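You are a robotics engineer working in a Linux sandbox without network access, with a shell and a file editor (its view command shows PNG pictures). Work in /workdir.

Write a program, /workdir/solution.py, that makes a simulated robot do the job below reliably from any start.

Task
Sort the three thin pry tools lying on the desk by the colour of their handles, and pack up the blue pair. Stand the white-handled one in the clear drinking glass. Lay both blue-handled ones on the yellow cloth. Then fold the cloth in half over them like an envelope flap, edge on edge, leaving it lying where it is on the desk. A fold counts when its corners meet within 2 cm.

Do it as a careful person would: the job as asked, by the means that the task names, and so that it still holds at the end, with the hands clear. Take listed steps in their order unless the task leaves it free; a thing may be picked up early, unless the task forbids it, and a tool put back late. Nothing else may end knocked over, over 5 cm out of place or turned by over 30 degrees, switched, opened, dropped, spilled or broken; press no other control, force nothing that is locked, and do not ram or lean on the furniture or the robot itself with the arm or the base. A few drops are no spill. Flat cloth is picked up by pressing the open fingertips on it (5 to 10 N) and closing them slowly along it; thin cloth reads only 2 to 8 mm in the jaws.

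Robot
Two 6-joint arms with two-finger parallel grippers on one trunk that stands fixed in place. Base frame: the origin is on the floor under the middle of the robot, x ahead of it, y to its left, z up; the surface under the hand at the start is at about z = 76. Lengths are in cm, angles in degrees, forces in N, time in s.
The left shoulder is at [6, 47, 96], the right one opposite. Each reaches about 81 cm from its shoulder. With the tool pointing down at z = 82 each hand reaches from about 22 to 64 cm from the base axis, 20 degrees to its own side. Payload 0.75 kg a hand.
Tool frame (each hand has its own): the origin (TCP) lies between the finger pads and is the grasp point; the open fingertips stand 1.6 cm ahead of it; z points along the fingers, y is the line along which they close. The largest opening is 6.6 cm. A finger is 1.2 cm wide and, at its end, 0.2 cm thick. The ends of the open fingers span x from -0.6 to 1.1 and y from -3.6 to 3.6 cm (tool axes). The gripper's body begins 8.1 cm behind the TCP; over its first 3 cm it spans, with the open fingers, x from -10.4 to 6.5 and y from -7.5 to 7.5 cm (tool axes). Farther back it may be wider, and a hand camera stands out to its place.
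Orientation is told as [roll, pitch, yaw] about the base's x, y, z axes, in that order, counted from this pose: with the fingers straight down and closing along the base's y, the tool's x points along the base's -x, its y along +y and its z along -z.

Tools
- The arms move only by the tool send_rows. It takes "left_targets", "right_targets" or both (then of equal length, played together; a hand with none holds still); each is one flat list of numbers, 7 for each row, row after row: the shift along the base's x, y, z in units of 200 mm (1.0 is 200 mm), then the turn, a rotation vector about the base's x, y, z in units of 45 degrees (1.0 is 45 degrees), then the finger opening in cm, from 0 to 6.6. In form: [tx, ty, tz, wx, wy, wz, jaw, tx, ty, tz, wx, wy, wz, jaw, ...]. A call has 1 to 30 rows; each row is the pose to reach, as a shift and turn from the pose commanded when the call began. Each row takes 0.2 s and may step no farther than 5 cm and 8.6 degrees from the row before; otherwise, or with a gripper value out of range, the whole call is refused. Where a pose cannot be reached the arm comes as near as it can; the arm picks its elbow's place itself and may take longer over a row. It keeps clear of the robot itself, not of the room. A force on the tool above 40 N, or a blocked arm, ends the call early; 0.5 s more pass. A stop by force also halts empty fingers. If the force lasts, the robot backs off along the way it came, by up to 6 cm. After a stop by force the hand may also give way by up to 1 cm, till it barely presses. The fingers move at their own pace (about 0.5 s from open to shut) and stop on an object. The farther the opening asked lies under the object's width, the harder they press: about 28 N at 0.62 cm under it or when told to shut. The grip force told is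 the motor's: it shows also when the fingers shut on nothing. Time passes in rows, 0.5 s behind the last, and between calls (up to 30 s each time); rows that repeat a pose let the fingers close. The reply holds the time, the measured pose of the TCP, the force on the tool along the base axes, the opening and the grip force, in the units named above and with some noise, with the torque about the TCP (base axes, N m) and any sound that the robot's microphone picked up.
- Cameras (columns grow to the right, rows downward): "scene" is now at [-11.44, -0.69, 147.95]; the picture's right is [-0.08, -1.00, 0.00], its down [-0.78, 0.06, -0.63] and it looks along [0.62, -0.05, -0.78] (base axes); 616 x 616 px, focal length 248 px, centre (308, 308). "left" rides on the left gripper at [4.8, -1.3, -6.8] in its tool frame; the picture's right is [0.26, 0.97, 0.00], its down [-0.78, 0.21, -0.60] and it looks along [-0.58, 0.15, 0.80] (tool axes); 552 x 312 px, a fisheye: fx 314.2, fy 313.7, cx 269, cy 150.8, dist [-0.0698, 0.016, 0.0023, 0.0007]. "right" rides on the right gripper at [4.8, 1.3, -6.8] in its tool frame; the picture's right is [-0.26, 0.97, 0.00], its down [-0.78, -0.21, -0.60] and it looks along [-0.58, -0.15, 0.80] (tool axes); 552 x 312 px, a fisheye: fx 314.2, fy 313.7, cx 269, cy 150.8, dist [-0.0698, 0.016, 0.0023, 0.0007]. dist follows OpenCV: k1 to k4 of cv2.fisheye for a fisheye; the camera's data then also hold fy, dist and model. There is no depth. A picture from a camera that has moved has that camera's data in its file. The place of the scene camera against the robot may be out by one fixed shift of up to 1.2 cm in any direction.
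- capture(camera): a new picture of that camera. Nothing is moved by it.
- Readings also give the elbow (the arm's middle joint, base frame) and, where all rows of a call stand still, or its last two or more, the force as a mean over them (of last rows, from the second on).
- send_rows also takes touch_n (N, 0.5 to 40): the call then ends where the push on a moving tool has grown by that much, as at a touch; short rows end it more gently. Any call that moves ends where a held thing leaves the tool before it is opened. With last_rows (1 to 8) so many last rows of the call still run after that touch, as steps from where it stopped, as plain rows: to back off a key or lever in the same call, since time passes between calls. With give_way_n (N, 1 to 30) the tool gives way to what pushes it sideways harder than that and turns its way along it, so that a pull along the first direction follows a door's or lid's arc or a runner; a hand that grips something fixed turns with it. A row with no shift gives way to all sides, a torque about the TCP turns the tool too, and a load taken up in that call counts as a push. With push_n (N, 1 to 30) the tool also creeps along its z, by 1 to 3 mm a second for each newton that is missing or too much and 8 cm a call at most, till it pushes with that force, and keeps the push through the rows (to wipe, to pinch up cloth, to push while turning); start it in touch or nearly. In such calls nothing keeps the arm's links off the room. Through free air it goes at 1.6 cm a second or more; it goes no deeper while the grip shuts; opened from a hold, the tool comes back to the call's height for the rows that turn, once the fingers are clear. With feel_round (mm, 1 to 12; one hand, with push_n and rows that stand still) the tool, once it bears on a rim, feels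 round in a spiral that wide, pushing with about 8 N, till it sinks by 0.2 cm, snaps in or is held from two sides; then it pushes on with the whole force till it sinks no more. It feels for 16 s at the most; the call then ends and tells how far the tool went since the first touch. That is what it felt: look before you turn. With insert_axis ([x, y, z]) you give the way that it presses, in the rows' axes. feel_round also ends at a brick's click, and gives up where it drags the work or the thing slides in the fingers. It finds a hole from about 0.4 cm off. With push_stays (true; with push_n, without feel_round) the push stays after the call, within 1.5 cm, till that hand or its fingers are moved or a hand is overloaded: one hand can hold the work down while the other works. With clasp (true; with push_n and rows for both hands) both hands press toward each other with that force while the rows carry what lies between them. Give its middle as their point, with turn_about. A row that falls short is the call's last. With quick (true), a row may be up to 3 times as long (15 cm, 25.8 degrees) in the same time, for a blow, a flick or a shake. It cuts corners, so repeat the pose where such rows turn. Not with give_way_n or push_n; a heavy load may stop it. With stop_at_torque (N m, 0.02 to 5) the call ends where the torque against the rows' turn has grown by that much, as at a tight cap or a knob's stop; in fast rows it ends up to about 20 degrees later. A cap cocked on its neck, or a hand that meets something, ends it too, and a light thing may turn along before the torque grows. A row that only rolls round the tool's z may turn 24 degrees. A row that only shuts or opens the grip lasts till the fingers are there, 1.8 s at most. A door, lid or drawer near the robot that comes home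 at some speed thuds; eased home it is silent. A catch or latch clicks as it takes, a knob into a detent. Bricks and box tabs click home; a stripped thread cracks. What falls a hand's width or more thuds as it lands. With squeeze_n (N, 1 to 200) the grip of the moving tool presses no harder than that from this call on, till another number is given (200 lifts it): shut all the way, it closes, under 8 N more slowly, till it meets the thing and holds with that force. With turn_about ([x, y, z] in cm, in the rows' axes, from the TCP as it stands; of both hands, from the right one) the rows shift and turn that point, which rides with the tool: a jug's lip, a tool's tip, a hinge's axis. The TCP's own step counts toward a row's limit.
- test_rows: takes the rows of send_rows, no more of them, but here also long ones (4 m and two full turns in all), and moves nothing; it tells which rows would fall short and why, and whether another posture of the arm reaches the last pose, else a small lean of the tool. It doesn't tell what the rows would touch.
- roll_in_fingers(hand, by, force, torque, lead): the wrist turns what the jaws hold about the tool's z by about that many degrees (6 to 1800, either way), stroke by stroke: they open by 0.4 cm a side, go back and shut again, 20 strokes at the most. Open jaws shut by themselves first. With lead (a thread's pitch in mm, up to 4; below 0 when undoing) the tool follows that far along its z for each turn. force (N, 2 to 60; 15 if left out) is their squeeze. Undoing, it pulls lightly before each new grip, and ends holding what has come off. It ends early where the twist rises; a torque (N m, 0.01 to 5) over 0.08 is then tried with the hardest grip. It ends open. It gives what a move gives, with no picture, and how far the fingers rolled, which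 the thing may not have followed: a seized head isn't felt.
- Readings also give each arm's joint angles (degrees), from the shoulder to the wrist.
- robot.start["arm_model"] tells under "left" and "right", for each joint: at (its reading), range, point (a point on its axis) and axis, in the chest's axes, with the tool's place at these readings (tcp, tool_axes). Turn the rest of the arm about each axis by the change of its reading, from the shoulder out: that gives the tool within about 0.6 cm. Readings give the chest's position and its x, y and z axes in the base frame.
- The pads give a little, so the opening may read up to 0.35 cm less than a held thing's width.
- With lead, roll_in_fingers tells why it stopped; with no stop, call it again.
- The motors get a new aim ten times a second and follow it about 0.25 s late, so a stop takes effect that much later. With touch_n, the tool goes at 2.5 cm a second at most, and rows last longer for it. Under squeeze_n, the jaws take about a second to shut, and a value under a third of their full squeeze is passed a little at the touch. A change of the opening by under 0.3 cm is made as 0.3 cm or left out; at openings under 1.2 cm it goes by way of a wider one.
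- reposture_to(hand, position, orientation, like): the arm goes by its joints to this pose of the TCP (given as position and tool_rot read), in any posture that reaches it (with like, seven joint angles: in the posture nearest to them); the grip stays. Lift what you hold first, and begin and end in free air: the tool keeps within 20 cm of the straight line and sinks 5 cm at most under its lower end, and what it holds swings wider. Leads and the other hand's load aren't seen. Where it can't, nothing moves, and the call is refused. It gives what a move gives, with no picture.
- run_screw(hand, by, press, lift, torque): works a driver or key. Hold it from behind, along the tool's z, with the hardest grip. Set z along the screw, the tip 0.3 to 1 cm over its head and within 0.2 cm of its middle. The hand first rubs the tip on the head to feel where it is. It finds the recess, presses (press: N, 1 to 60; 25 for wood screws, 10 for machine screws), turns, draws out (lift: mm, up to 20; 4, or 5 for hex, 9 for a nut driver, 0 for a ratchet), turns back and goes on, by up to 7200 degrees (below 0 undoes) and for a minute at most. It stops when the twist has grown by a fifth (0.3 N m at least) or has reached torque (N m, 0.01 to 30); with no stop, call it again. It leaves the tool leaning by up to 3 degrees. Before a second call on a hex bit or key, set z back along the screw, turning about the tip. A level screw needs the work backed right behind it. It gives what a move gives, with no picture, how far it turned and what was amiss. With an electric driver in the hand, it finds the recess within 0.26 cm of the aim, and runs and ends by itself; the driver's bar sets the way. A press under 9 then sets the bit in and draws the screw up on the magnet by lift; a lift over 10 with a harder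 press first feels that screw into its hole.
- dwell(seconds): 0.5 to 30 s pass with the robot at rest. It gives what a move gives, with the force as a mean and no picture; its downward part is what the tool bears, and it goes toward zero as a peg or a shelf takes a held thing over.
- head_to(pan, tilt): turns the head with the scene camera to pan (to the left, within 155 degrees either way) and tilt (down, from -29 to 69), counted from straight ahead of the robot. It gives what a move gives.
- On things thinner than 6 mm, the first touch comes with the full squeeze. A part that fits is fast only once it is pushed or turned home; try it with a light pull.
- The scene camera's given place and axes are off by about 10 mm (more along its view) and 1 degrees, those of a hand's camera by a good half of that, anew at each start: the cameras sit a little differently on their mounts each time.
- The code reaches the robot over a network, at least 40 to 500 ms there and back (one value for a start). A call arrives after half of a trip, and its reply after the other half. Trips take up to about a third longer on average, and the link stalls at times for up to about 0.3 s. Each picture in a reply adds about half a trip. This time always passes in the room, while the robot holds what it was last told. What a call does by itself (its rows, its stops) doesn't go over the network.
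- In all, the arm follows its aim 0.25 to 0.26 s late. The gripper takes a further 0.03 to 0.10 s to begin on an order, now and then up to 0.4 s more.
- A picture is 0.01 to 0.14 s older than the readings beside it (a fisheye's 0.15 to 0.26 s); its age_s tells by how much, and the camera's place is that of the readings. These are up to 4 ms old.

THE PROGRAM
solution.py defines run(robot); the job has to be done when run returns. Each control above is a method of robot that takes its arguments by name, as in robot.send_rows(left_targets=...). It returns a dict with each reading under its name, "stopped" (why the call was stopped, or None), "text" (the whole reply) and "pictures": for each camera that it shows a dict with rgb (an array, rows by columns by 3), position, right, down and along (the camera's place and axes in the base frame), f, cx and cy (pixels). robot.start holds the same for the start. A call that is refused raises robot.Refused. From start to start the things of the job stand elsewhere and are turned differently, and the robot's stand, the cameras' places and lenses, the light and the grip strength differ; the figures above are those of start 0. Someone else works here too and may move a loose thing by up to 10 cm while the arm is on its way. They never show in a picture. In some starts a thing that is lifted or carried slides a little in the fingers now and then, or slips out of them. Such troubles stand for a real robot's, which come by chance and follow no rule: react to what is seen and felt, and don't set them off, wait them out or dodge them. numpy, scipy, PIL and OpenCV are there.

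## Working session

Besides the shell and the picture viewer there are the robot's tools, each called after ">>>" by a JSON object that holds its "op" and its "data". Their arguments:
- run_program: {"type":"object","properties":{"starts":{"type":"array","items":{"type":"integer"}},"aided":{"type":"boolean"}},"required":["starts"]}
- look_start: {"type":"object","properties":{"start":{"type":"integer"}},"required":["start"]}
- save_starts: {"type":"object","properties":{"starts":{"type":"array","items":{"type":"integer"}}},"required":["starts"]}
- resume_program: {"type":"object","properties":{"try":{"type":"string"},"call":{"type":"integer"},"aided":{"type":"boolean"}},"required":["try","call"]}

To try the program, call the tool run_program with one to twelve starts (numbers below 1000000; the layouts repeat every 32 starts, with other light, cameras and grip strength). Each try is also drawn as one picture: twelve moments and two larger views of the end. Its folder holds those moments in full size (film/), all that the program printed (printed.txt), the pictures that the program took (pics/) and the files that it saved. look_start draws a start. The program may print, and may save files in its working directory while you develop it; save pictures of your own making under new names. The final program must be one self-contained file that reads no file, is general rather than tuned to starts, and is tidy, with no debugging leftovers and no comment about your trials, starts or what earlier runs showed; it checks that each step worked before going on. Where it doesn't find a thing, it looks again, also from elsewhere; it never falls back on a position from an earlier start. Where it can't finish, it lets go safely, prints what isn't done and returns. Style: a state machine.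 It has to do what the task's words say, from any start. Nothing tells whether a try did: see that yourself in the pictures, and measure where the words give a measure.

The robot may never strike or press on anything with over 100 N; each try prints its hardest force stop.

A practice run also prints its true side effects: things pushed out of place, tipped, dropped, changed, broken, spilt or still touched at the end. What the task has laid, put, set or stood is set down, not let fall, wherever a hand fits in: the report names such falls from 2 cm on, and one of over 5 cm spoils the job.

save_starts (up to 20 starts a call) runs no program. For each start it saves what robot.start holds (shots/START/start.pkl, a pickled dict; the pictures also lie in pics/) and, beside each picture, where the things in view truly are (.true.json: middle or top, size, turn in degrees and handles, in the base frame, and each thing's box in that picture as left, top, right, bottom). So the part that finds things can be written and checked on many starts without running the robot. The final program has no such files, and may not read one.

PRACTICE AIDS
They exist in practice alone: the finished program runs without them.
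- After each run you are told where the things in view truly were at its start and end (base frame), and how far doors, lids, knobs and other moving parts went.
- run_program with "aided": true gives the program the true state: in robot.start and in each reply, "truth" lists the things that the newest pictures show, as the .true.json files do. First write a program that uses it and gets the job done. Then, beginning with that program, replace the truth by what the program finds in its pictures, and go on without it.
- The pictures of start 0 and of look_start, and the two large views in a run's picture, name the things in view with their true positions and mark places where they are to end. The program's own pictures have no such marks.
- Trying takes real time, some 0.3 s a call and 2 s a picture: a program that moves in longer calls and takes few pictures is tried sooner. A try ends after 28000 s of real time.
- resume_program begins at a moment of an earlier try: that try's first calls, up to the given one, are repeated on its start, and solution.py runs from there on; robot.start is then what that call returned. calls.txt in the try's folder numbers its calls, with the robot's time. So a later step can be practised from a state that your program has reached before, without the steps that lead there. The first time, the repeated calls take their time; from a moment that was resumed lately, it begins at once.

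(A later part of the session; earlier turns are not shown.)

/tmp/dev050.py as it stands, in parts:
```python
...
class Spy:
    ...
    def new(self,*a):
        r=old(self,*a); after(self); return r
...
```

>>> {"op": "run_program", "data": {"starts": [2047,2048,2049,2050,2051,2052,2053,2054,2059,2066], "aided": false}}

```text
start 2047: the program ran to its end; ended at 321 s after 291 calls; force stops 0; side effects: none; picture: runs/084_start2047/film.png
truly, at the start (base frame, cm): pry tool middle [30.3, 24.0, 76.4], turned -90.0 degrees; beaker top [48.3, 24.7, 77.2], turned 12.0 degrees; pry tool middle [30.3, 19.0, 76.4], turned -90.0 degrees; microfibre cloth middle [40.3, -7.3, 76.3], its own corners [[23.8, 9.7, 76.3], [23.5, -22.7, 76.4], [55.8, -23.5, 76.5], [56.0, 8.8, 76.7]], 100% lying open; pry tool middle [30.3, 14.0, 76.4], turned -90.0 degrees; right desk area top [40.2, -7.2, 76.0], turned -90.0 degrees; rinsing glass middle [48.3, 24.7, 80.6], turned 12.0 degrees; coin button middle [67.9, 27.0, 87.5], slid to -0.0 (shut 0.0, open 0.3); joystick middle [66.9, 14.8, 89.3], turned to -0.0 degrees (shut 0.0, open -12.0); nippers handle middle [60.3, 46.7, 76.7], turned to -0.0 degrees (shut 0.0, open 14.0); blue nippers middle [63.2, 45.8, 76.7], turned -129.0 degrees; circuit board middle [65.9, 39.8, 76.9], turned -38.0 degrees; start button middle [64.6, 7.4, 81.1], slid to -0.0 (shut 0.0, open 0.3); select button middle [67.5, 2.5, 81.1], slid to -0.0 (shut 0.0, open 0.3); screen link lead middle [78.6, 31.4, 98.8]; video plug middle [69.1, 42.5, 76.8], turned -38.0 degrees
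truly, at the end (base frame, cm): pry tool middle [49.0, 25.7, 82.6], turned -177.0 degrees; beaker top [48.3, 24.7, 77.2], turned 12.0 degrees; microfibre cloth middle [32.5, -6.8, 76.7], its own corners [[24.5, 9.6, 76.3], [24.7, -22.7, 76.5], [24.4, -22.3, 77.1], [25.1, 9.7, 77.0]], 51% lying open; right desk area top [40.2, -7.2, 76.0], turned -90.0 degrees; rinsing glass middle [48.3, 24.7, 80.6], turned 12.0 degrees; task lamp switch middle [54.6, -26.2, 78.8], slid to 0.0 (shut 0.0, open 0.7); joystick middle [66.9, 14.8, 89.3], turned to -0.0 degrees (shut 0.0, open -12.0); nippers handle middle [60.3, 46.7, 76.7], turned to -0.0 degrees (shut 0.0, open 14.0); blue nippers middle [63.2, 45.8, 76.7], turned -129.0 degrees; circuit board middle [65.9, 39.8, 76.9], turned -38.0 degrees
truly, parts that move: coin button slides from 0 (shut) to 3 (open) mm: -0 at the start, -0 to -0 on the way, -0 at the end; joystick turns from 0 (shut) to -12 (open) degrees: -0 at the start, -0 to -0 on the way, -0 at the end; nippers handle turns from 0 (shut) to 14 (open) degrees: -0 at the start, -0 to -0 on the way, -0 at the end; start button slides from 0 (shut) to 3 (open) mm: -0 at the start, -0 to -0 on the way, -0 at the end; select button slides from 0 (shut) to 3 (open) mm: -0 at the start, -0 to -0 on the way, -0 at the end; b button slides from 0 (shut) to 3 (open) mm: -0 at the start, -0 to -0 on the way, -0 at the end; arcade control panel turns from 0 (shut) to 75 (open) degrees: -0 at the start, -0 to -0 on the way, -0 at the end; a button slides from 0 (shut) to 3 (open) mm: -0 at the start, -0 to -0 on the way, -0 at the end
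Done.

start 2048: the program ran to its end; ended at 326 s after 300 calls; force stops 0; side effects: none; picture: runs/084_start2048/film.png
truly, at the start (base frame, cm): pry tool middle [30.3, 24.0, 76.4], turned -90.0 degrees; pry tool middle [30.3, 19.0, 76.4], turned -90.0 degrees; microfibre cloth middle [40.3, -7.3, 76.3], its own corners [[23.8, 9.7, 76.3], [23.5, -22.7, 76.4], [55.8, -23.5, 76.5], [56.0, 8.7, 76.7]], 100% lying open; pry tool middle [30.3, 14.0, 76.4], turned -90.0 degrees; right desk area top [40.2, -7.2, 76.0], turned -90.0 degrees; coin button middle [67.9, 27.0, 87.5], slid to -0.0 (shut 0.0, open 0.3); rinsing glass middle [47.5, 18.4, 80.6], turned -120.0 degrees; joystick middle [66.9, 14.8, 89.3], turned to -0.0 degrees (shut 0.0, open -12.0); nippers handle middle [60.3, 46.7, 76.7], turned to -0.0 degrees (shut 0.0, open 14.0); blue nippers middle [63.2, 45.8, 76.7], turned -129.0 degrees; circuit board middle [65.9, 39.8, 76.9], turned -38.0 degrees; screen link lead middle [78.6, 31.4, 98.8]; video plug middle [69.1, 42.5, 76.8], turned -38.0 degrees; board power plug middle [70.2, 40.9, 76.7], turned -38.0 degrees; barrel plug middle [71.9, 36.7, 76.7], turned -139.0 degrees; board power lead middle [73.0, 45.4, 77.7]
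truly, at the end (base frame, cm): pry tool middle [48.0, 19.4, 82.6], turned 31.0 degrees; beaker top [47.5, 18.3, 77.2], turned -120.0 degrees; microfibre cloth middle [31.7, -7.1, 76.7], its own corners [[24.3, 9.7, 76.3], [24.2, -22.7, 76.4], [23.1, -22.7, 76.8], [24.4, 9.3, 77.2]], 53% lying open; right desk area top [40.2, -7.2, 76.0], turned -90.0 degrees; rinsing glass middle [47.5, 18.3, 80.6], turned -120.0 degrees; task lamp switch middle [54.6, -26.2, 78.8], slid to 0.0 (shut 0.0, open 0.7); joystick middle [66.9, 14.8, 89.3], turned to -0.0 degrees (shut 0.0, open -12.0); monitor power button middle [73.3, -39.6, 100.6], slid to -0.0 (shut 0.0, open 0.2); blue nippers middle [63.2, 45.8, 76.7], turned -129.0 degrees; wall lamp button middle [63.0, -61.2, 98.2], slid to -0.0 (shut 0.0, open 0.3); circuit board middle [65.9, 39.8, 76.9], turned -38.0 degrees
truly, parts that move: coin button slides from 0 (shut) to 3 (open) mm: -0 at the start, -0 to -0 on the way, -0 at the end; joystick turns from 0 (shut) to -12 (open) degrees: -0 at the start, -0 to -0 on the way, -0 at the end; nippers handle turns from 0 (shut) to 14 (open) degrees: -0 at the start, -0 to -0 on the way, -0 at the end; start button slides from 0 (shut) to 3 (open) mm: -0 at the start, -0 to -0 on the way, -0 at the end; select button slides from 0 (shut) to 3 (open) mm: -0 at the start, -0 to -0 on the way, -0 at the end; b button slides from 0 (shut) to 3 (open) mm: -0 at the start, -0 to -0 on the way, -0 at the end; arcade control panel turns from 0 (shut) to 75 (open) degrees: -0 at the start, -0 to -0 on the way, -0 at the end; a button slides from 0 (shut) to 3 (open) mm: -0 at the start, -0 to -0 on the way, -0 at the end
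pick_blue: the blue tool is not where it was
Done.

start 2049: the program ran to its end; ended at 441 s after 296 calls; force stops 0; side effects: none; picture: runs/084_start2049/film.png
truly, at the start (base frame, cm): pry tool middle [30.3, 24.0, 76.4], turned -90.0 degrees; pry tool middle [30.3, 19.0, 76.4], turned -90.0 degrees; microfibre cloth middle [40.3, -7.3, 76.3], its own corners [[23.8, 9.7, 76.3], [23.5, -22.7, 76.4], [55.8, -23.5, 76.5], [56.0, 8.7, 76.7]], 100% lying open; pry tool middle [30.3, 14.0, 76.4], turned -90.0 degrees; right desk area top [40.2, -7.2, 76.0], turned -90.0 degrees; rinsing glass middle [46.5, 26.8, 80.6], turned 30.0 degrees; joystick middle [66.9, 14.8, 89.3], turned to -0.0 degrees (shut 0.0, open -12.0); coin button middle [67.9, 27.0, 87.5], slid to -0.0 (shut 0.0, open 0.3); start button middle [64.6, 7.4, 81.1], slid to -0.0 (shut 0.0, open 0.3); task lamp switch middle [54.6, -26.2, 78.8], slid to 0.0 (shut 0.0, open 0.7); nippers handle middle [60.3, 46.7, 76.7], turned to -0.0 degrees (shut 0.0, open 14.0)
truly, at the end (base frame, cm): pry tool middle [46.4, 27.9, 82.6], turned 104.0 degrees; beaker top [46.5, 26.8, 77.2], turned 30.0 degrees; microfibre cloth middle [32.4, -6.8, 76.7], its own corners [[24.1, 9.7, 76.3], [24.5, -22.6, 76.5], [24.7, -22.4, 77.2], [24.7, 9.5, 77.1]], 52% lying open; right desk area top [40.2, -7.2, 76.0], turned -90.0 degrees; rinsing glass middle [46.5, 26.8, 80.6], turned 30.0 degrees; task lamp switch middle [54.6, -26.2, 78.8], slid to 0.0 (shut 0.0, open 0.7); joystick middle [66.9, 14.8, 89.3], turned to -0.0 degrees (shut 0.0, open -12.0); nippers handle middle [60.3, 46.7, 76.7], turned to -0.0 degrees (shut 0.0, open 14.0); blue nippers middle [63.2, 45.8, 76.7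], turned -129.0 degrees; wall lamp button middle [63.0, -61.2, 98.2], slid to -0.0 (shut 0.0, open 0.3); circuit board middle [65.9, 39.8, 76.9], turned -38.0 degrees
truly, parts that move: joystick turns from 0 (shut) to -12 (open) degrees: -0 at the start, -0 to -0 on the way, -0 at the end; coin button slides from 0 (shut) to 3 (open) mm: -0 at the start, -0 to -0 on the way, -0 at the end; start button slides from 0 (shut) to 3 (open) mm: -0 at the start, -0 to -0 on the way, -0 at the end; task lamp switch slides from 0 (shut) to 7 (open) mm: 0 at the start, 0 to 0 on the way, 0 at the end; nippers handle turns from 0 (shut) to 14 (open) degrees: -0 at the start, -0 to -0 on the way, -0 at the end; wall lamp button slides from 0 (shut) to 3 (open) mm: -0 at the start, -0 to -0 on the way, -0 at the end; select button slides from 0 (shut) to 3 (open) mm: -0 at the start, -0 to -0 on the way, -0 at the end; b button slides from 0 (shut) to 3 (open) mm: -0 at the start, -0 to -0 on the way, -0 at the end
Done.

start 2050: the program ran to its end; ended at 340 s after 284 calls; force stops 0; side effects: none; picture: runs/084_start2050/film.png
truly, at the start (base frame, cm): pry tool middle [30.3, 24.0, 76.4], turned -90.0 degrees; beaker top [45.8, 24.4, 77.2], turned -28.0 degrees; pry tool middle [30.3, 19.0, 76.4], turned -90.0 degrees; microfibre cloth middle [40.3, -7.3, 76.3], its own corners [[23.8, 9.7, 76.3], [23.5, -22.7, 76.4], [55.8, -23.5, 76.5], [56.0, 8.8, 76.7]], 100% lying open; pry tool middle [30.3, 14.0, 76.4], turned -90.0 degrees; right desk area top [40.2, -7.2, 76.0], turned -90.0 degrees; rinsing glass middle [45.8, 24.4, 80.6], turned -28.0 degrees; coin button middle [67.9, 27.0, 87.5], slid to -0.0 (shut 0.0, open 0.3); nippers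 handle middle [60.3, 46.7, 76.7], turned to -0.0 degrees (shut 0.0, open 14.0); blue nippers middle [63.2, 45.8, 76.7], turned -129.0 degrees; circuit board middle [65.9, 39.8, 76.9], turned -38.0 degrees; joystick middle [66.9, 14.8, 89.3], turned to -0.0 degrees (shut 0.0, open -12.0); screen link lead middle [78.6, 31.4, 98.8]; video plug middle [69.1, 42.5, 76.8], turned -38.0 degrees; board power plug middle [70.2, 41.0, 76.7], turned -38.0 degrees; select button middle [67.5, 2.5, 81.1], slid to -0.0 (shut 0.0, open 0.3)
truly, at the end (base frame, cm): pry tool middle [46.7, 25.2, 82.6], turned -118.0 degrees; beaker top [45.8, 24.4, 77.2], turned -28.0 degrees; microfibre cloth middle [32.2, -6.6, 76.7], its own corners [[23.9, 9.8, 76.3], [24.4, -22.5, 76.5], [25.0, -22.4, 77.3], [24.0, 9.4, 77.1]], 51% lying open; right desk area top [40.2, -7.2, 76.0], turned -90.0 degrees; rinsing glass middle [45.8, 24.4, 80.6], turned -28.0 degrees; task lamp switch middle [54.6, -26.2, 78.8], slid to 0.0 (shut 0.0, open 0.7); joystick middle [66.9, 14.8, 89.3], turned to -0.0 degrees (shut 0.0, open -12.0); monitor power button middle [73.3, -39.6, 100.6], slid to -0.0 (shut 0.0, open 0.2); wall lamp button middle [63.0, -61.1, 98.2], slid to -0.0 (shut 0.0, open 0.3); blue nippers middle [63.2, 45.8, 76.7], turned -129.0 degrees; circuit board middle [65.9, 39.8, 76.9], turned -38.0 degrees
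truly, parts that move: coin button slides from 0 (shut) to 3 (open) mm: -0 at the start, -0 to -0 on the way, -0 at the end; nippers handle turns from 0 (shut) to 14 (open) degrees: -0 at the start, -0 to -0 on the way, -0 at the end; joystick turns from 0 (shut) to -12 (open) degrees: -0 at the start, -0 to -0 on the way, -0 at the end; select button slides from 0 (shut) to 3 (open) mm: -0 at the start, -0 to -0 on the way, -0 at the end; b button slides from 0 (shut) to 3 (open) mm: -0 at the start, -0 to -0 on the way, -0 at the end; arcade control panel turns from 0 (shut) to 75 (open) degrees: -0 at the start, -0 to -0 on the way, -0 at the end; a button slides from 0 (shut) to 3 (open) mm: -0 at the start, -0 to -0 on the way, -0 at the end; monitor power button slides from 0 (shut) to 2 (open) mm: -0 at the start, -0 to -0 on the way, -0 at the end
Done.

start 2051: the program ran to its end; ended at 333 s after 307 calls; force stops 0; side effects: none; picture: runs/084_start2051/film.png
truly, at the start (base frame, cm): pry tool middle [30.3, 24.0, 76.4], turned -90.0 degrees; beaker top [42.7, 26.3, 77.2], turned -88.0 degrees; pry tool middle [30.3, 19.0, 76.4], turned -90.0 degrees; microfibre cloth middle [40.3, -7.3, 76.3], its own corners [[23.8, 9.7, 76.3], [23.5, -22.7, 76.4], [55.8, -23.5, 76.5], [56.0, 8.7, 76.7]], 100% lying open; pry tool middle [30.3, 14.0, 76.4], turned -90.0 degrees; right desk area top [40.2, -7.2, 76.0], turned -90.0 degrees; rinsing glass middle [42.7, 26.3, 80.6], turned -88.0 degrees; coin button middle [67.9, 27.0, 87.5], slid to -0.0 (shut 0.0, open 0.3); nippers handle middle [60.3, 46.7, 76.7], turned to -0.0 degrees (shut 0.0, open 14.0); blue nippers middle [63.2, 45.8, 76.7], turned -129.0 degrees; circuit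 board middle [65.9, 39.8, 76.9], turned -38.0 degrees; joystick middle [66.9, 14.8, 89.3], turned to -0.0 degrees (shut 0.0, open -12.0); video plug middle [69.1, 42.5, 76.8], turned -38.0 degrees; board power plug middle [70.2, 40.9, 76.7], turned -38.0 degrees; screen link lead middle [78.6, 31.4, 98.8]; barrel plug middle [71.9, 36.7, 76.7], turned -139.0 degrees
truly, at the end (base frame, cm): pry tool middle [42.3, 27.4, 82.6], turned 172.0 degrees; beaker top [42.7, 26.3, 77.2], turned -88.0 degrees; microfibre cloth middle [32.1, -6.6, 76.7], its own corners [[24.7, 10.4, 76.3], [23.3, -21.8, 76.5], [23.6, -21.8, 77.1], [25.0, 9.8, 77.2]], 52% lying open; right desk area top [40.2, -7.2, 76.0], turned -90.0 degrees; rinsing glass middle [42.7, 26.3, 80.6], turned -88.0 degrees; task lamp switch middle [54.6, -26.2, 78.8], slid to 0.0 (shut 0.0, open 0.7); joystick middle [66.9, 14.8, 89.3], turned to -0.0 degrees (shut 0.0, open -12.0); blue nippers middle [63.2, 45.8, 76.7], turned -129.0 degrees; circuit board middle [65.9, 39.8, 76.9], turned -38.0 degrees
truly, parts that move: coin button slides from 0 (shut) to 3 (open) mm: -0 at the start, -0 to -0 on the way, -0 at the end; nippers handle turns from 0 (shut) to 14 (open) degrees: -0 at the start, -0 to -0 on the way, -0 at the end; joystick turns from 0 (shut) to -12 (open) degrees: -0 at the start, -0 to -0 on the way, -0 at the end; wall lamp button slides from 0 (shut) to 3 (open) mm: -0 at the start, -0 to -0 on the way, -0 at the end; select button slides from 0 (shut) to 3 (open) mm: -0 at the start, -0 to -0 on the way, -0 at the end; start button slides from 0 (shut) to 3 (open) mm: -0 at the start, -0 to -0 on the way, -0 at the end; b button slides from 0 (shut) to 3 (open) mm: -0 at the start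, -0 to -0 on the way, -0 at the end; a button slides from 0 (shut) to 3 (open) mm: -0 at the start, -0 to -0 on the way, -0 at the end
Done.

start 2052: the program ran to its end; ended at 339 s after 304 calls; force stops 0; side effects: none; picture: runs/084_start2052/film.png
truly, at the start (base frame, cm): pry tool middle [30.3, 24.0, 76.4], turned -90.0 degrees; beaker top [47.6, 23.1, 77.2], turned -37.0 degrees; pry tool middle [30.3, 19.0, 76.4], turned -90.0 degrees; microfibre cloth middle [40.3, -7.3, 76.3], its own corners [[23.8, 9.7, 76.3], [23.5, -22.7, 76.4], [55.8, -23.5, 76.5], [56.0, 8.8, 76.7]], 100% lying open; pry tool middle [30.3, 14.0, 76.4], turned -90.0 degrees; right desk area top [40.2, -7.2, 76.0], turned -90.0 degrees; rinsing glass middle [47.6, 23.1, 80.6], turned -37.0 degrees; coin button middle [67.9, 27.0, 87.5], slid to -0.0 (shut 0.0, open 0.3); joystick middle [66.9, 14.8, 89.3], turned to -0.0 degrees (shut 0.0, open -12.0); screen link lead middle [78.6, 31.4, 98.8]; nippers handle middle [60.3, 46.7, 76.7], turned to -0.0 degrees (shut 0.0, open 14.0); start button middle [64.6, 7.4, 81.1], slid to -0.0 (shut 0.0, open 0.3); task lamp switch middle [54.6, -26.2, 78.8], slid to 0.0 (shut 0.0, open 0.7); circuit board middle [65.9, 39.8, 76.9], turned -38.0 degrees; blue nippers middle [63.2, 45.8, 76.7], turned -129.0 degrees; select button middle [67.5, 2.5, 81.1], slid to -0.0 (shut 0.0, open 0.3)
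truly, at the end (base frame, cm): pry tool middle [46.9, 24.1, 82.6], turned -6.0 degrees; beaker top [47.6, 23.1, 77.2], turned -37.0 degrees; microfibre cloth middle [32.3, -6.5, 76.7], its own corners [[24.4, 10.2, 76.3], [24.0, -22.1, 76.5], [24.2, -21.8, 77.3], [25.2, 10.1, 77.1]], 51% lying open; right desk area top [40.2, -7.2, 76.0], turned -90.0 degrees; rinsing glass middle [47.6, 23.1, 80.6], turned -37.0 degrees; task lamp switch middle [54.6, -26.2, 78.8], slid to 0.0 (shut 0.0, open 0.7); joystick middle [66.9, 14.8, 89.3], turned to -0.0 degrees (shut 0.0, open -12.0); blue nippers middle [63.2, 45.8, 76.7], turned -129.0 degrees; circuit board middle [65.9, 39.8, 76.9], turned -38.0 degrees
truly, parts that move: coin button slides from 0 (shut) to 3 (open) mm: -0 at the start, -0 to -0 on the way, -0 at the end; joystick turns from 0 (shut) to -12 (open) degrees: -0 at the start, -0 to -0 on the way, -0 at the end; nippers handle turns from 0 (shut) to 14 (open) degrees: -0 at the start, -0 to -0 on the way, -0 at the end; start button slides from 0 (shut) to 3 (open) mm: -0 at the start, -0 to -0 on the way, -0 at the end; task lamp switch slides from 0 (shut) to 7 (open) mm: 0 at the start, 0 to 0 on the way, 0 at the end; select button slides from 0 (shut) to 3 (open) mm: -0 at the start, -0 to -0 on the way, -0 at the end; b button slides from 0 (shut) to 3 (open) mm: -0 at the start, -0 to -0 on the way, -0 at the end; a button slides from 0 (shut) to 3 (open) mm: -0 at the start, -0 to -0 on the way, -0 at the end
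Done.

start 2053: the program ran to its end; ended at 365 s after 306 calls; force stops 0; side effects: none; picture: runs/084_start2053/film.png
truly, at the start (base frame, cm): pry tool middle [30.3, 24.0, 76.4], turned -90.0 degrees; beaker top [45.7, 27.8, 77.2], turned -88.0 degrees; pry tool middle [30.3, 19.0, 76.4], turned -90.0 degrees; microfibre cloth middle [40.3, -7.3, 76.3], its own corners [[23.8, 9.7, 76.3], [23.5, -22.7, 76.4], [55.8, -23.5, 76.5], [56.0, 8.8, 76.7]], 100% lying open; pry tool middle [30.3, 14.0, 76.4], turned -90.0 degrees; right desk area top [40.2, -7.2, 76.0], turned -90.0 degrees; rinsing glass middle [45.7, 27.8, 80.6], turned -88.0 degrees; nippers handle middle [60.3, 46.7, 76.7], turned to -0.0 degrees (shut 0.0, open 14.0); blue nippers middle [63.2, 45.8, 76.7], turned -129.0 degrees; circuit board middle [65.9, 39.8, 76.9], turned -38.0 degrees; video plug middle [69.1, 42.5, 76.8], turned -38.0 degrees; board power plug middle [70.2, 41.0, 76.7], turned -38.0 degrees; joystick middle [66.9, 14.8, 89.3], turned to -0.0 degrees (shut 0.0, open -12.0); screen link lead middle [78.6, 31.4, 98.8]; barrel plug middle [71.9, 36.7, 76.7], turned -139.0 degrees; board power lead middle [73.0, 45.4, 77.7]
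truly, at the end (base frame, cm): pry tool middle [46.2, 28.9, 82.6], turned -171.0 degrees; beaker top [45.7, 27.8, 77.2], turned -88.0 degrees; microfibre cloth middle [32.6, -6.7, 76.7], its own corners [[24.7, 9.6, 76.3], [25.0, -22.7, 76.4], [24.4, -22.0, 77.1], [25.2, 9.9, 77.0]], 52% lying open; right desk area top [40.2, -7.2, 76.0], turned -90.0 degrees; rinsing glass middle [45.7, 27.8, 80.6], turned -88.0 degrees; task lamp switch middle [54.6, -26.2, 78.8], slid to 0.0 (shut 0.0, open 0.7); joystick middle [66.9, 14.8, 89.3], turned to -0.0 degrees (shut 0.0, open -12.0); nippers handle middle [60.3, 46.7, 76.7], turned to -0.0 degrees (shut 0.0, open 14.0); wall lamp button middle [63.0, -61.1, 98.2], slid to -0.0 (shut 0.0, open 0.3); blue nippers middle [63.2, 45.8, 76.7], turned -129.0 degrees; circuit board middle [65.9, 39.8, 76.9], turned -38.0 degrees
truly, parts that move: nippers handle turns from 0 (shut) to 14 (open) degrees: -0 at the start, -0 to -0 on the way, -0 at the end; joystick turns from 0 (shut) to -12 (open) degrees: -0 at the start, -0 to -0 on the way, -0 at the end; wall lamp button slides from 0 (shut) to 3 (open) mm: -0 at the start, -0 to -0 on the way, -0 at the end; select button slides from 0 (shut) to 3 (open) mm: -0 at the start, -0 to -0 on the way, -0 at the end; start button slides from 0 (shut) to 3 (open) mm: -0 at the start, -0 to -0 on the way, -0 at the end; b button slides from 0 (shut) to 3 (open) mm: -0 at the start, -0 to -0 on the way, -0 at the end; a button slides from 0 (shut) to 3 (open) mm: -0 at the start, -0 to -0 on the way, -0 at the end; r button slides from 0 (shut) to 3 (open) mm: -0 at the start, -0 to -0 on the way, -0 at the end
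Done.

start 2054: the program ran to its end; ended at 357 s after 339 calls; force stops 0; side effects: none; picture: runs/084_start2054/film.png
truly, at the start (base frame, cm): pry tool middle [30.3, 24.0, 76.4], turned -90.0 degrees; beaker top [48.2, 25.9, 77.2], turned 95.0 degrees; pry tool middle [30.3, 19.0, 76.4], turned -90.0 degrees; microfibre cloth middle [40.3, -7.3, 76.3], its own corners [[23.8, 9.7, 76.3], [23.5, -22.7, 76.4], [55.8, -23.5, 76.5], [56.0, 8.7, 76.7]], 100% lying open; pry tool middle [30.3, 14.0, 76.4], turned -90.0 degrees; right desk area top [40.2, -7.2, 76.0], turned -90.0 degrees; rinsing glass middle [48.2, 25.9, 80.6], turned 95.0 degrees; coin button middle [67.9, 27.0, 87.5], slid to -0.0 (shut 0.0, open 0.3); joystick middle [66.9, 14.8, 89.3], turned to -0.0 degrees (shut 0.0, open -12.0); task lamp switch middle [54.6, -26.2, 78.8], slid to 0.0 (shut 0.0, open 0.7); screen link lead middle [78.6, 31.4, 98.8]; nippers handle middle [60.3, 46.7, 76.7], turned to -0.0 degrees (shut 0.0, open 14.0); circuit board middle [65.9, 39.8, 76.9], turned -38.0 degrees; blue nippers middle [63.2, 45.8, 76.7], turned -129.0 degrees; select button middle [67.5, 2.4, 81.1], slid to -0.0 (shut 0.0, open 0.3); b button middle [72.7, 3.9, 85.8], slid to -0.0 (shut 0.0, open 0.3)
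truly, at the end (base frame, cm): pry tool middle [48.5, 27.0, 82.6], turned 166.0 degrees; microfibre cloth middle [32.3, -6.1, 76.6], its own corners [[23.7, 10.0, 76.3], [24.5, -22.2, 76.5], [25.3, -21.8, 77.3], [24.1, 9.9, 77.2]], 50% lying open; right desk area top [40.2, -7.2, 76.0], turned -90.0 degrees; rinsing glass middle [48.2, 25.9, 80.6], turned 95.0 degrees; task lamp switch middle [54.6, -26.2, 78.8], slid to 0.0 (shut 0.0, open 0.7); joystick middle [66.9, 14.8, 89.3], turned to -0.0 degrees (shut 0.0, open -12.0); wall lamp button middle [63.0, -61.2, 98.2], slid to -0.0 (shut 0.0, open 0.3); nippers handle middle [60.3, 46.7, 76.7], turned to -0.0 degrees (shut 0.0, open 14.0); blue nippers middle [63.2, 45.8, 76.7], turned -129.0 degrees; circuit board middle [65.9, 39.8, 76.9], turned -38.0 degrees
truly, parts that move: coin button slides from 0 (shut) to 3 (open) mm: -0 at the start, -0 to -0 on the way, -0 at the end; joystick turns from 0 (shut) to -12 (open) degrees: -0 at the start, -0 to -0 on the way, -0 at the end; task lamp switch slides from 0 (shut) to 7 (open) mm: 0 at the start, 0 to 0 on the way, 0 at the end; nippers handle turns from 0 (shut) to 14 (open) degrees: -0 at the start, -0 to -0 on the way, -0 at the end; select button slides from 0 (shut) to 3 (open) mm: -0 at the start, -0 to -0 on the way, -0 at the end; b button slides from 0 (shut) to 3 (open) mm: -0 at the start, -0 to -0 on the way, -0 at the end; a button slides from 0 (shut) to 3 (open) mm: -0 at the start, -0 to -0 on the way, -0 at the end; arcade control panel turns from 0 (shut) to 75 (open) degrees: -0 at the start, -0 to -0 on the way, -0 at the end
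Done.

start 2059: the program ran to its end; ended at 452 s after 360 calls; force stops 0; side effects: none; picture: runs/084_start2059/film.png
truly, at the start (base frame, cm): pry tool middle [59.6, -32.7, 76.4], turned -135.0 degrees; beaker top [64.8, -51.4, 77.2], turned 140.0 degrees; pry tool middle [56.0, -36.2, 76.4], turned -135.0 degrees; microfibre cloth middle [44.5, -61.9, 76.3], its own corners [[44.8, -38.3, 76.3], [21.8, -61.0, 76.4], [44.1, -84.4, 76.5], [67.0, -61.7, 76.7]], 100% lying open; pry tool middle [52.5, -39.8, 76.4], turned -135.0 degrees; right desk area top [44.5, -61.8, 76.0], turned -135.0 degrees; rinsing glass middle [64.8, -51.4, 80.6], turned 140.0 degrees
truly, at the end (base frame, cm): pry tool middle [65.8, -50.9, 82.6], turned 128.0 degrees; beaker top [64.8, -51.4, 77.2], turned 140.0 degrees; pry tool middle [39.8, -59.9, 76.8], turned -59.0 degrees; microfibre cloth middle [37.4, -55.7, 76.9], its own corners [[45.9, -39.2, 76.3], [22.1, -60.3, 76.3], [20.4, -60.9, 76.8], [44.9, -40.3, 77.8]], 51% lying open; pry tool middle [37.8, -57.3, 76.8], turned -55.0 degrees; right desk area top [44.5, -61.8, 76.0], turned -135.0 degrees
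truly, parts that move: task lamp switch slides from 0 (shut) to 7 (open) mm: 0 at the start, 0 to 0 on the way, 0 at the end; start button slides from 0 (shut) to 3 (open) mm: -0 at the start, -0 to -0 on the way, -0 at the end; select button slides from 0 (shut) to 3 (open) mm: -0 at the start, -0 to -0 on the way, -0 at the end; b button slides from 0 (shut) to 3 (open) mm: -0 at the start, -0 to -0 on the way, -0 at the end; joystick turns from 0 (shut) to -12 (open) degrees: -0 at the start, -0 to -0 on the way, -0 at the end; arcade control panel turns from 0 (shut) to 75 (open) degrees: -0 at the start, -0 to -0 on the way, -0 at the end; y button slides from 0 (shut) to 3 (open) mm: -0 at the start, -0 to -0 on the way, -0 at the end; a button slides from 0 (shut) to 3 (open) mm: -0 at the start, -0 to -0 on the way, -0 at the end
Done.

start 2066: the program ran to its end; ended at 515 s after 342 calls; force stops 0; side effects: none; picture: runs/084_start2066/film.png
truly, at the start (base frame, cm): pry tool middle [59.6, -32.7, 76.4], turned -135.0 degrees; beaker top [64.9, -49.8, 77.2], turned 30.0 degrees; pry tool middle [56.0, -36.2, 76.4], turned -135.0 degrees; microfibre cloth middle [44.5, -61.9, 76.3], its own corners [[44.8, -38.3, 76.3], [21.8, -61.0, 76.4], [44.1, -84.4, 76.5], [67.0, -61.7, 76.7]], 100% lying open; pry tool middle [52.5, -39.8, 76.4], turned -135.0 degrees; right desk area top [44.5, -61.8, 76.0], turned -135.0 degrees; rinsing glass middle [64.9, -49.8, 80.6], turned 30.0 degrees
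truly, at the end (base frame, cm): pry tool middle [65.4, -48.6, 82.6], turned 95.0 degrees; beaker top [64.9, -49.8, 77.2], turned 30.0 degrees; microfibre cloth middle [38.7, -56.2, 76.7], its own corners [[45.9, -39.4, 76.3], [21.9, -60.8, 76.4], [21.7, -59.6, 76.9], [46.5, -39.7, 77.3]], 52% lying open; right desk area top [44.5, -61.8, 76.0], turned -135.0 degrees; rinsing glass middle [64.9, -49.8, 80.6], turned 30.0 degrees
truly, parts that move: task lamp switch slides from 0 (shut) to 7 (open) mm: 0 at the start, 0 to 0 on the way, 0 at the end; start button slides from 0 (shut) to 3 (open) mm: -0 at the start, -0 to -0 on the way, -0 at the end; select button slides from 0 (shut) to 3 (open) mm: -0 at the start, -0 to -0 on the way, -0 at the end; joystick turns from 0 (shut) to -12 (open) degrees: -0 at the start, -0 to -0 on the way, -0 at the end; b button slides from 0 (shut) to 3 (open) mm: -0 at the start, -0 to -0 on the way, -0 at the end; arcade control panel turns from 0 (shut) to 75 (open) degrees: -0 at the start, -0 to -0 on the way, -0 at the end; y button slides from 0 (shut) to 3 (open) mm: -0 at the start, -0 to -0 on the way, -0 at the end; a button slides from 0 (shut) to 3 (open) mm: -0 at the start, -0 to -0 on the way, -0 at the end
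Done.
```

```bash
cd /workdir && python3 - <<'E'
import numpy as np
C={2047:[[24.5,9.6,76.3],[24.7,-22.7,76.5],[24.4,-22.3,77.1],[25.1,9.7,77.0]],
2048:[[24.3,9.7,76.3],[24.2,-22.7,76.4],[23.1,-22.7,76.8],[24.4,9.3,77.2]],
2049:[[24.1,9.7,76.3],[24.5,-22.6,76.5],[24.7,-22.4,77.2],[24.7,9.5,77.1]],
2050:[[23.9,9.8,76.3],[24.4,-22.5,76.5],[25.0,-22.4,77.3],[24.0,9.4,77.1]],
2051:[[24.7,10.4,76.3],[23.3,-21.8,76.5],[23.6,-21.8,77.1],[25.0,9.8,77.2]],
2052:[[24.4,10.2,76.3],[24.0,-22.1,76.5],[24.2,-21.8,77.3],[25.2,10.1,77.1]],
2053:[[24.7,9.6,76.3],[25.0,-22.7,76.4],[24.4,-22.0,77.1],[25.2,9.9,77.0]],
2054:[[23.7,10.0,76.3],[24.5,-22.2,76.5],[25.3,-21.8,77.3],[24.1,9.9,77.2]],
2059:[[45.9,-39.2,76.3],[22.1,-60.3,76.3],[20.4,-60.9,76.8],[44.9,-40.3,77.8]],
2066:[[45.9,-39.4,76.3],[21.9,-60.8,76.4],[21.7,-59.6,76.9],[46.5,-39.7,77.3]]}
for k,c in C.items():
    c=np.array(c)
    print(k,'flat %.2f %.2f'%(np.linalg.norm((c[0]-c[3])[:2]),np.linalg.norm((c[1]-c[2])[:2])),' 3d %.2f %.2f'%(np.linalg.norm(c[0]-c[3]),np.linalg.norm(c[1]-c[2])))
E
ls runs/084_start2059 runs/084_start2059/film; cat runs/084_start2059/printed.txt
```

```text
2047 flat 0.61 0.50  3d 0.93 0.78
2048 flat 0.41 1.10  3d 0.99 1.17
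2049 flat 0.63 0.28  3d 1.02 0.75
2050 flat 0.41 0.61  3d 0.90 1.00
2051 flat 0.67 0.30  3d 1.12 0.67
2052 flat 0.81 0.36  3d 1.14 0.88
2053 flat 0.58 0.92  3d 0.91 1.16
2054 flat 0.41 0.89  3d 0.99 1.20
2059 flat 1.49 1.80  3d 2.11 1.87
2066 flat 0.67 1.22  3d 1.20 1.32
runs/084_start2059:
calls.txt
film
film.png
pics
printed.txt
solution.py

runs/084_start2059/film:
00_0s.png
01_13s.png
02_48s.png
03_71s.png
04_94s.png
05_122s.png
06_174s.png
07_215s.png
08_265s.png
09_326s.png
10_438s.png
11_452s.png
Done.
```

View /workdir/runs/084_start2059/film.png

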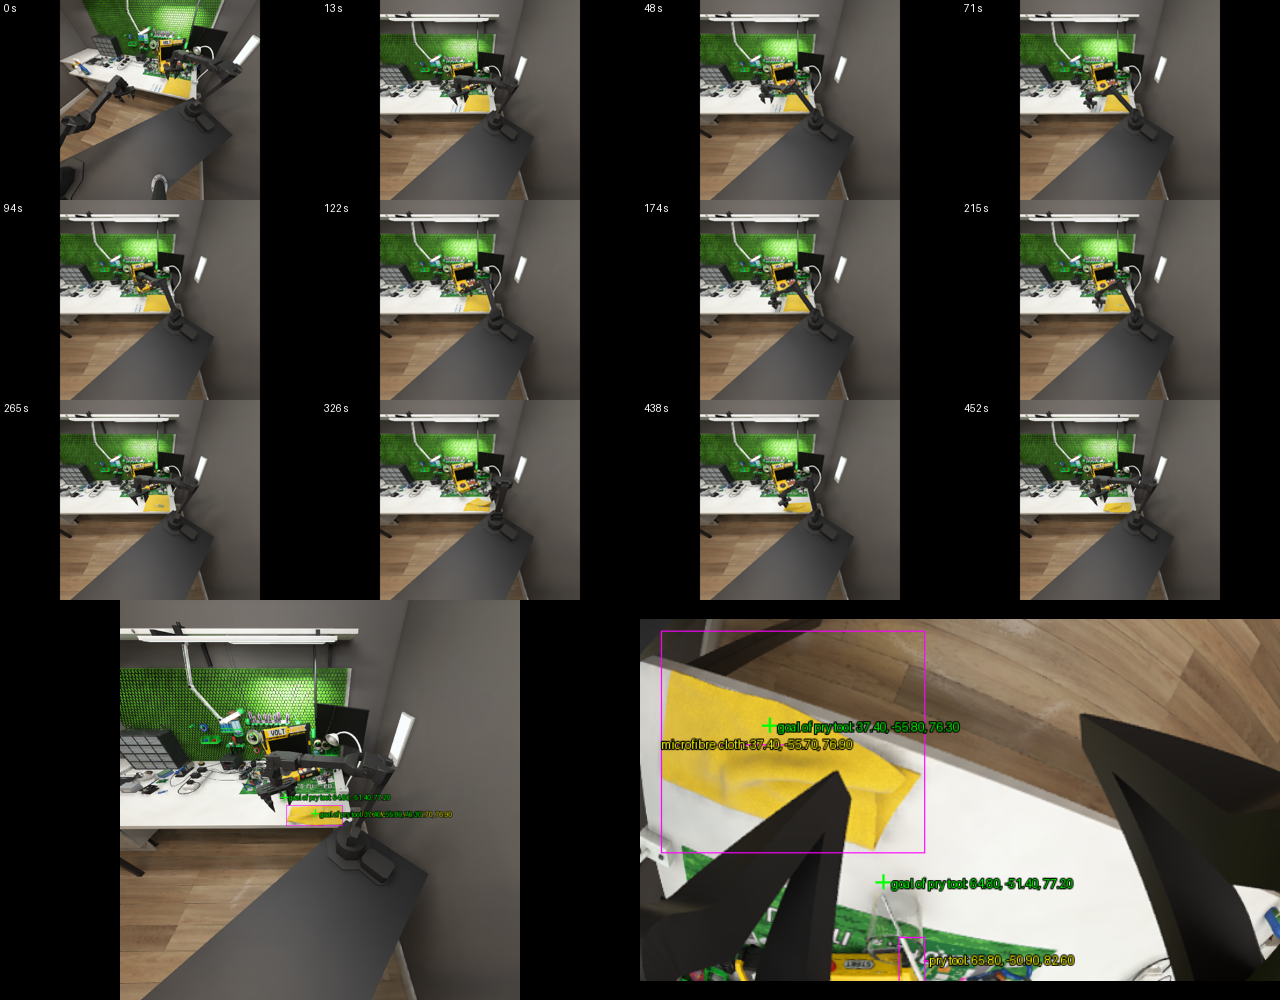

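```bash
cd /workdir && ls runs/084_start2059/pics/*.png | tail -8; ls runs/084_start2066/pics/*.png | tail -4; ls runs/084_start2048/pics/*.png | tail -4; python3 - <<'E'
import glob
from PIL import Image, ImageDraw
W=Image.new('RGB',(552*3,312*3))
for r,s in enumerate((2059,2066,2048)):
    fs=sorted(glob.glob(f'runs/084_start{s}/pics/*.png'))
    hand=[f for f in fs if 'scene' not in f][-2:]
    sc=[f for f in fs if 'scene' in f][-1]
    for c,f in enumerate(hand):
        im=Image.open(f).convert('RGB'); ImageDraw.Draw(im).text((4,4),f'{s} '+f.split('/')[-1],fill=(255,0,0)); W.paste(im,(552*c,312*r))
    im=Image.open(sc).convert('RGB').crop((170,230,446,386)).resize((552,312),Image.LANCZOS); ImageDraw.Draw(im).text((4,4),f'{s} '+sc.split('/')[-1],fill=(255,0,0)); W.paste(im,(1104,312*r))
W.save('dev/a.png')
E
```

```text
runs/084_start2059/pics/323_right.png
runs/084_start2059/pics/330_right.png
runs/084_start2059/pics/342_right.png
runs/084_start2059/pics/368_right.png
runs/084_start2059/pics/380_right.png
runs/084_start2059/pics/391_right.png
runs/084_start2059/pics/399_scene.png
runs/084_start2059/pics/400_scene.png
runs/084_start2066/pics/360_right.png
runs/084_start2066/pics/372_right.png
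runs/084_start2066/pics/383_scene.png
runs/084_start2066/pics/384_scene.png
runs/084_start2048/pics/314_left.png
runs/084_start2048/pics/316_right.png
runs/084_start2048/pics/333_scene.png
runs/084_start2048/pics/334_scene.png
```

View /workdir/dev/a.png

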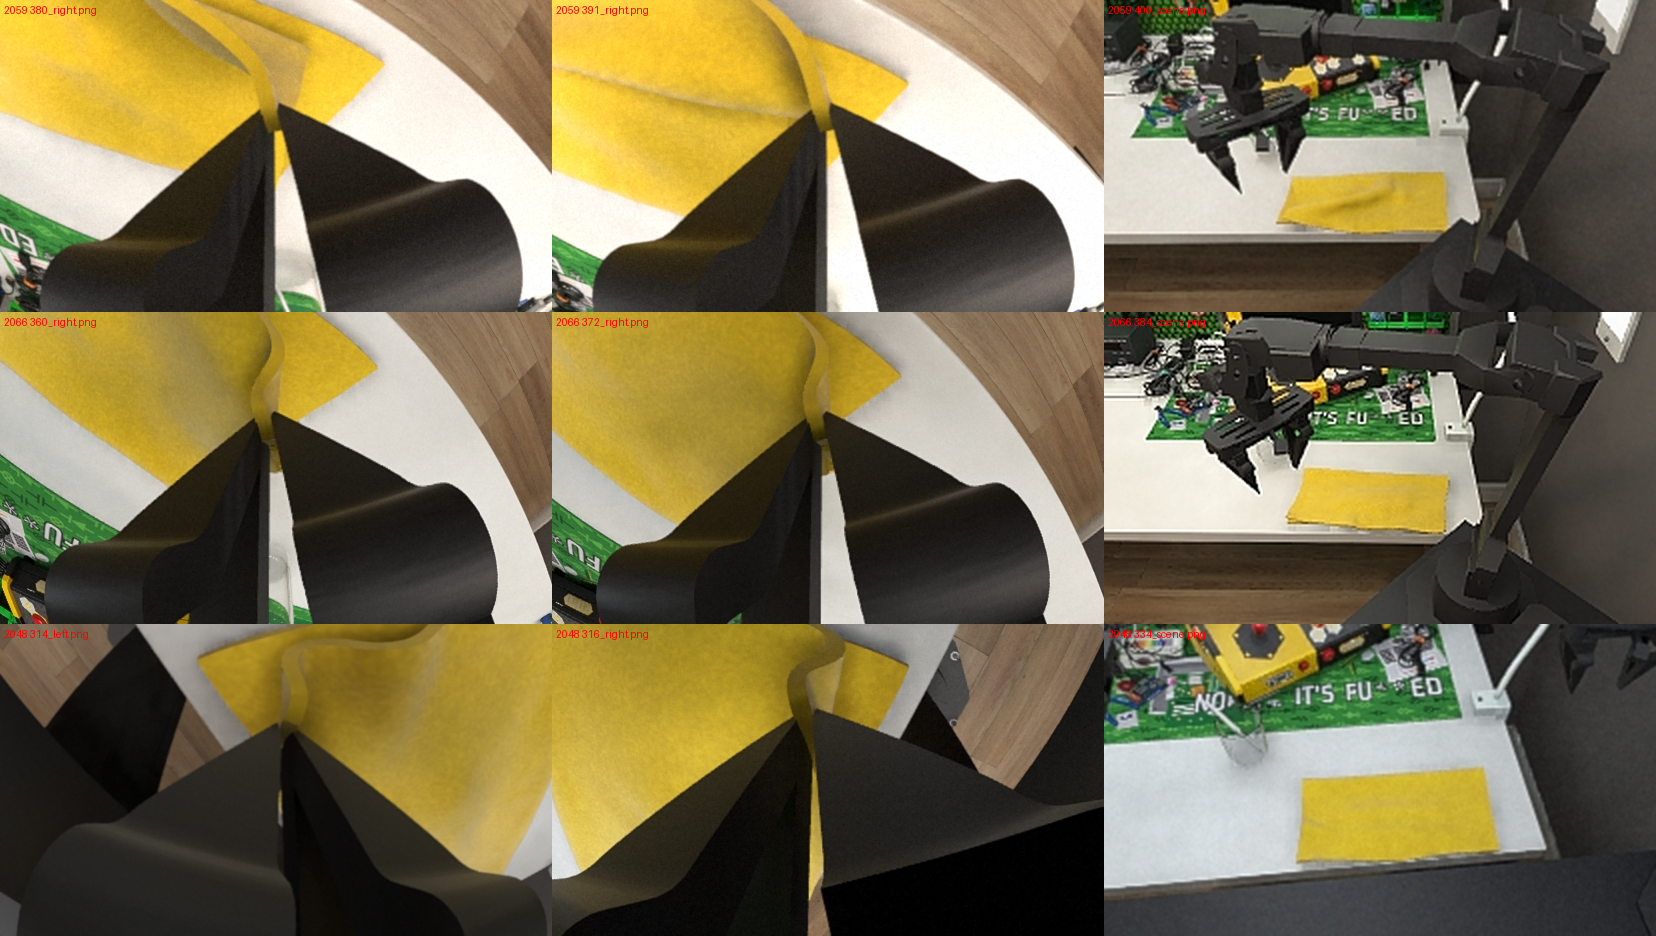

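```bash
cd /workdir && python3 - <<'E'
import glob
from PIL import Image, ImageDraw
ds=sorted(glob.glob('runs/083_start*'))+sorted(glob.glob('runs/084_start*'))
ds=[d for d in ds if d[-4:] not in ('2059','2066')]
w,h=340,260
W=Image.new('RGB',(w*5,h*4))
for i,d in enumerate(ds):
    sc=sorted(glob.glob(d+'/pics/*scene.png'))[-1]
    im=Image.open(sc).convert('RGB').crop((138,170,478,430)); ImageDraw.Draw(im).text((4,4),d[-4:],fill=(255,0,0)); W.paste(im,(w*(i%5),h*(i//5)))
W.save('dev/a.png'); print(len(ds))
E
for d in runs/083_start* runs/084_start*; do echo "$d: $(tr '\n' '|' < $d/printed.txt) $(cmp -s $d/solution.py solution.py && echo same)"; done
```

```text
20
runs/083_start2035: Done.| same
runs/083_start2036: pick_white: the white tool is not where it was|Done.| same
runs/083_start2037: Done.| same
runs/083_start2038: pick_blue: the blue tool is not where it was|Done.| same
runs/083_start2039: pick_white: the white tool is not where it was|Done.| same
runs/083_start2040: Done.| same
runs/083_start2041: Done.| same
runs/083_start2042: pick_blue: the blue tool is not where it was|Done.| same
runs/083_start2043: Done.| same
runs/083_start2044: pick_blue: the blue tool is not where it was|Done.| same
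runs/083_start2045: Done.| same
runs/083_start2046: Done.| same
runs/084_start2047: Done.| same
runs/084_start2048: pick_blue: the blue tool is not where it was|Done.| same
runs/084_start2049: Done.| same
runs/084_start2050: Done.| same
runs/084_start2051: Done.| same
runs/084_start2052: Done.| same
runs/084_start2053: Done.| same
runs/084_start2054: Done.| same
runs/084_start2059: Done.| same
runs/084_start2066: Done.| same
```

View /workdir/dev/a.png

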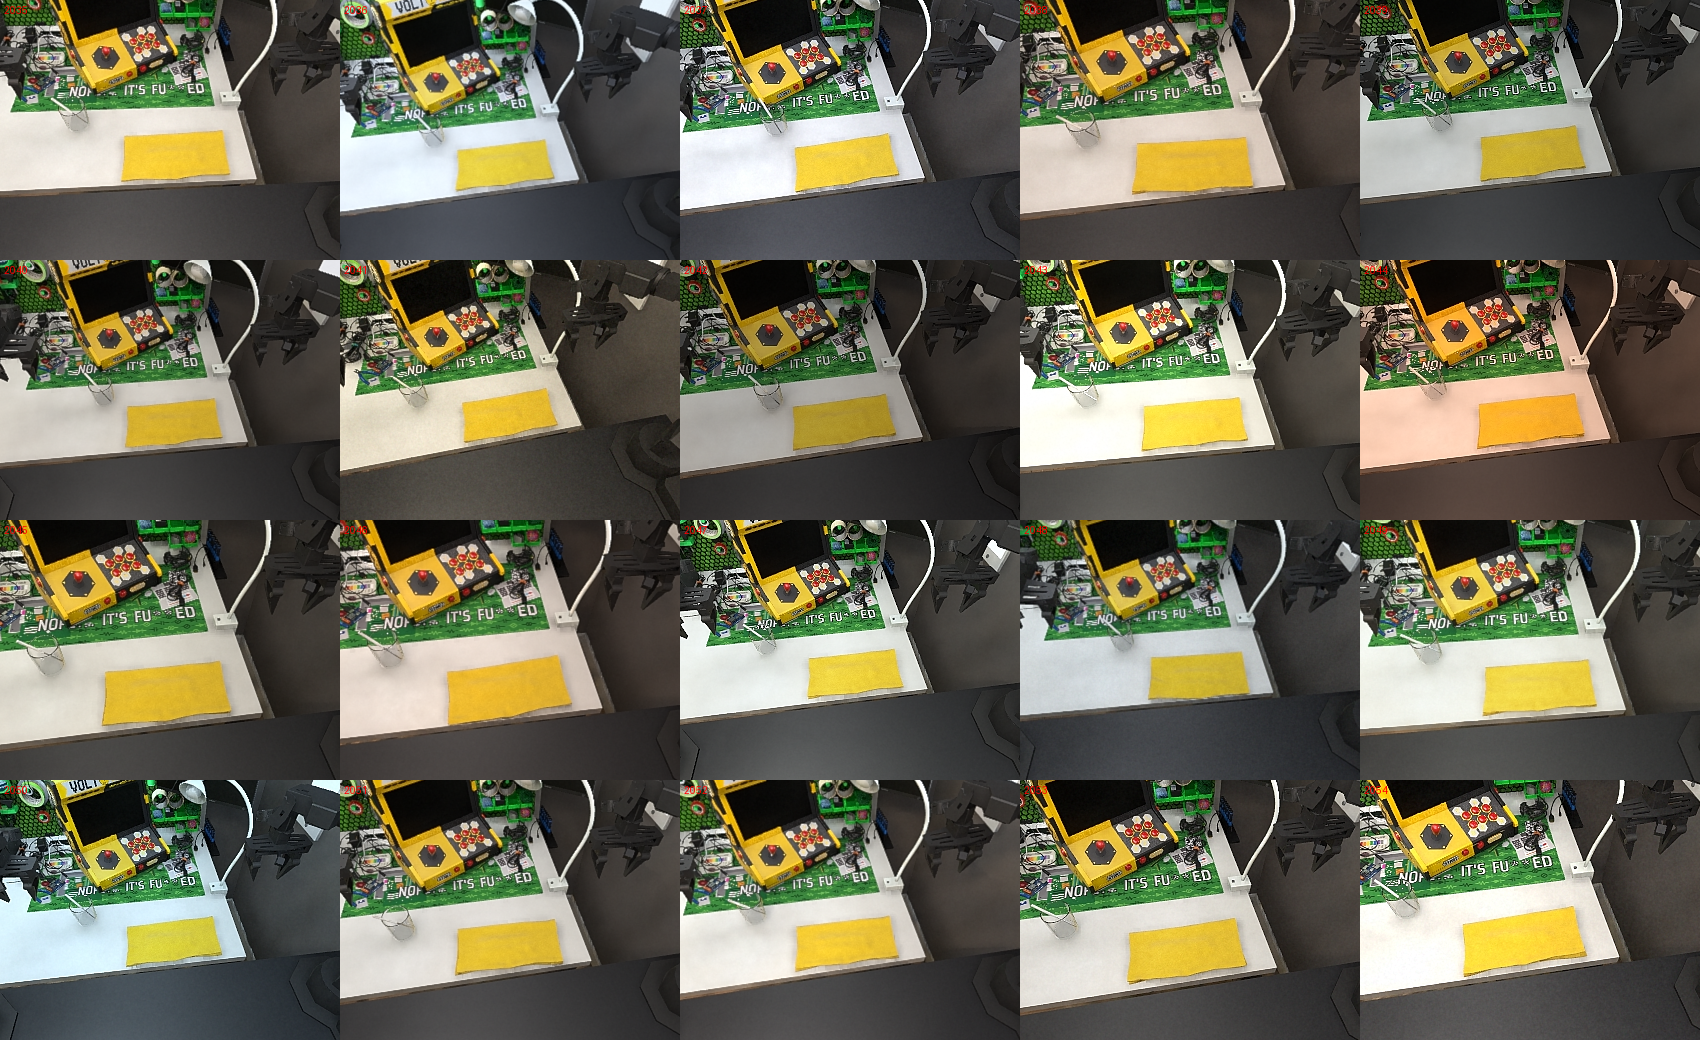

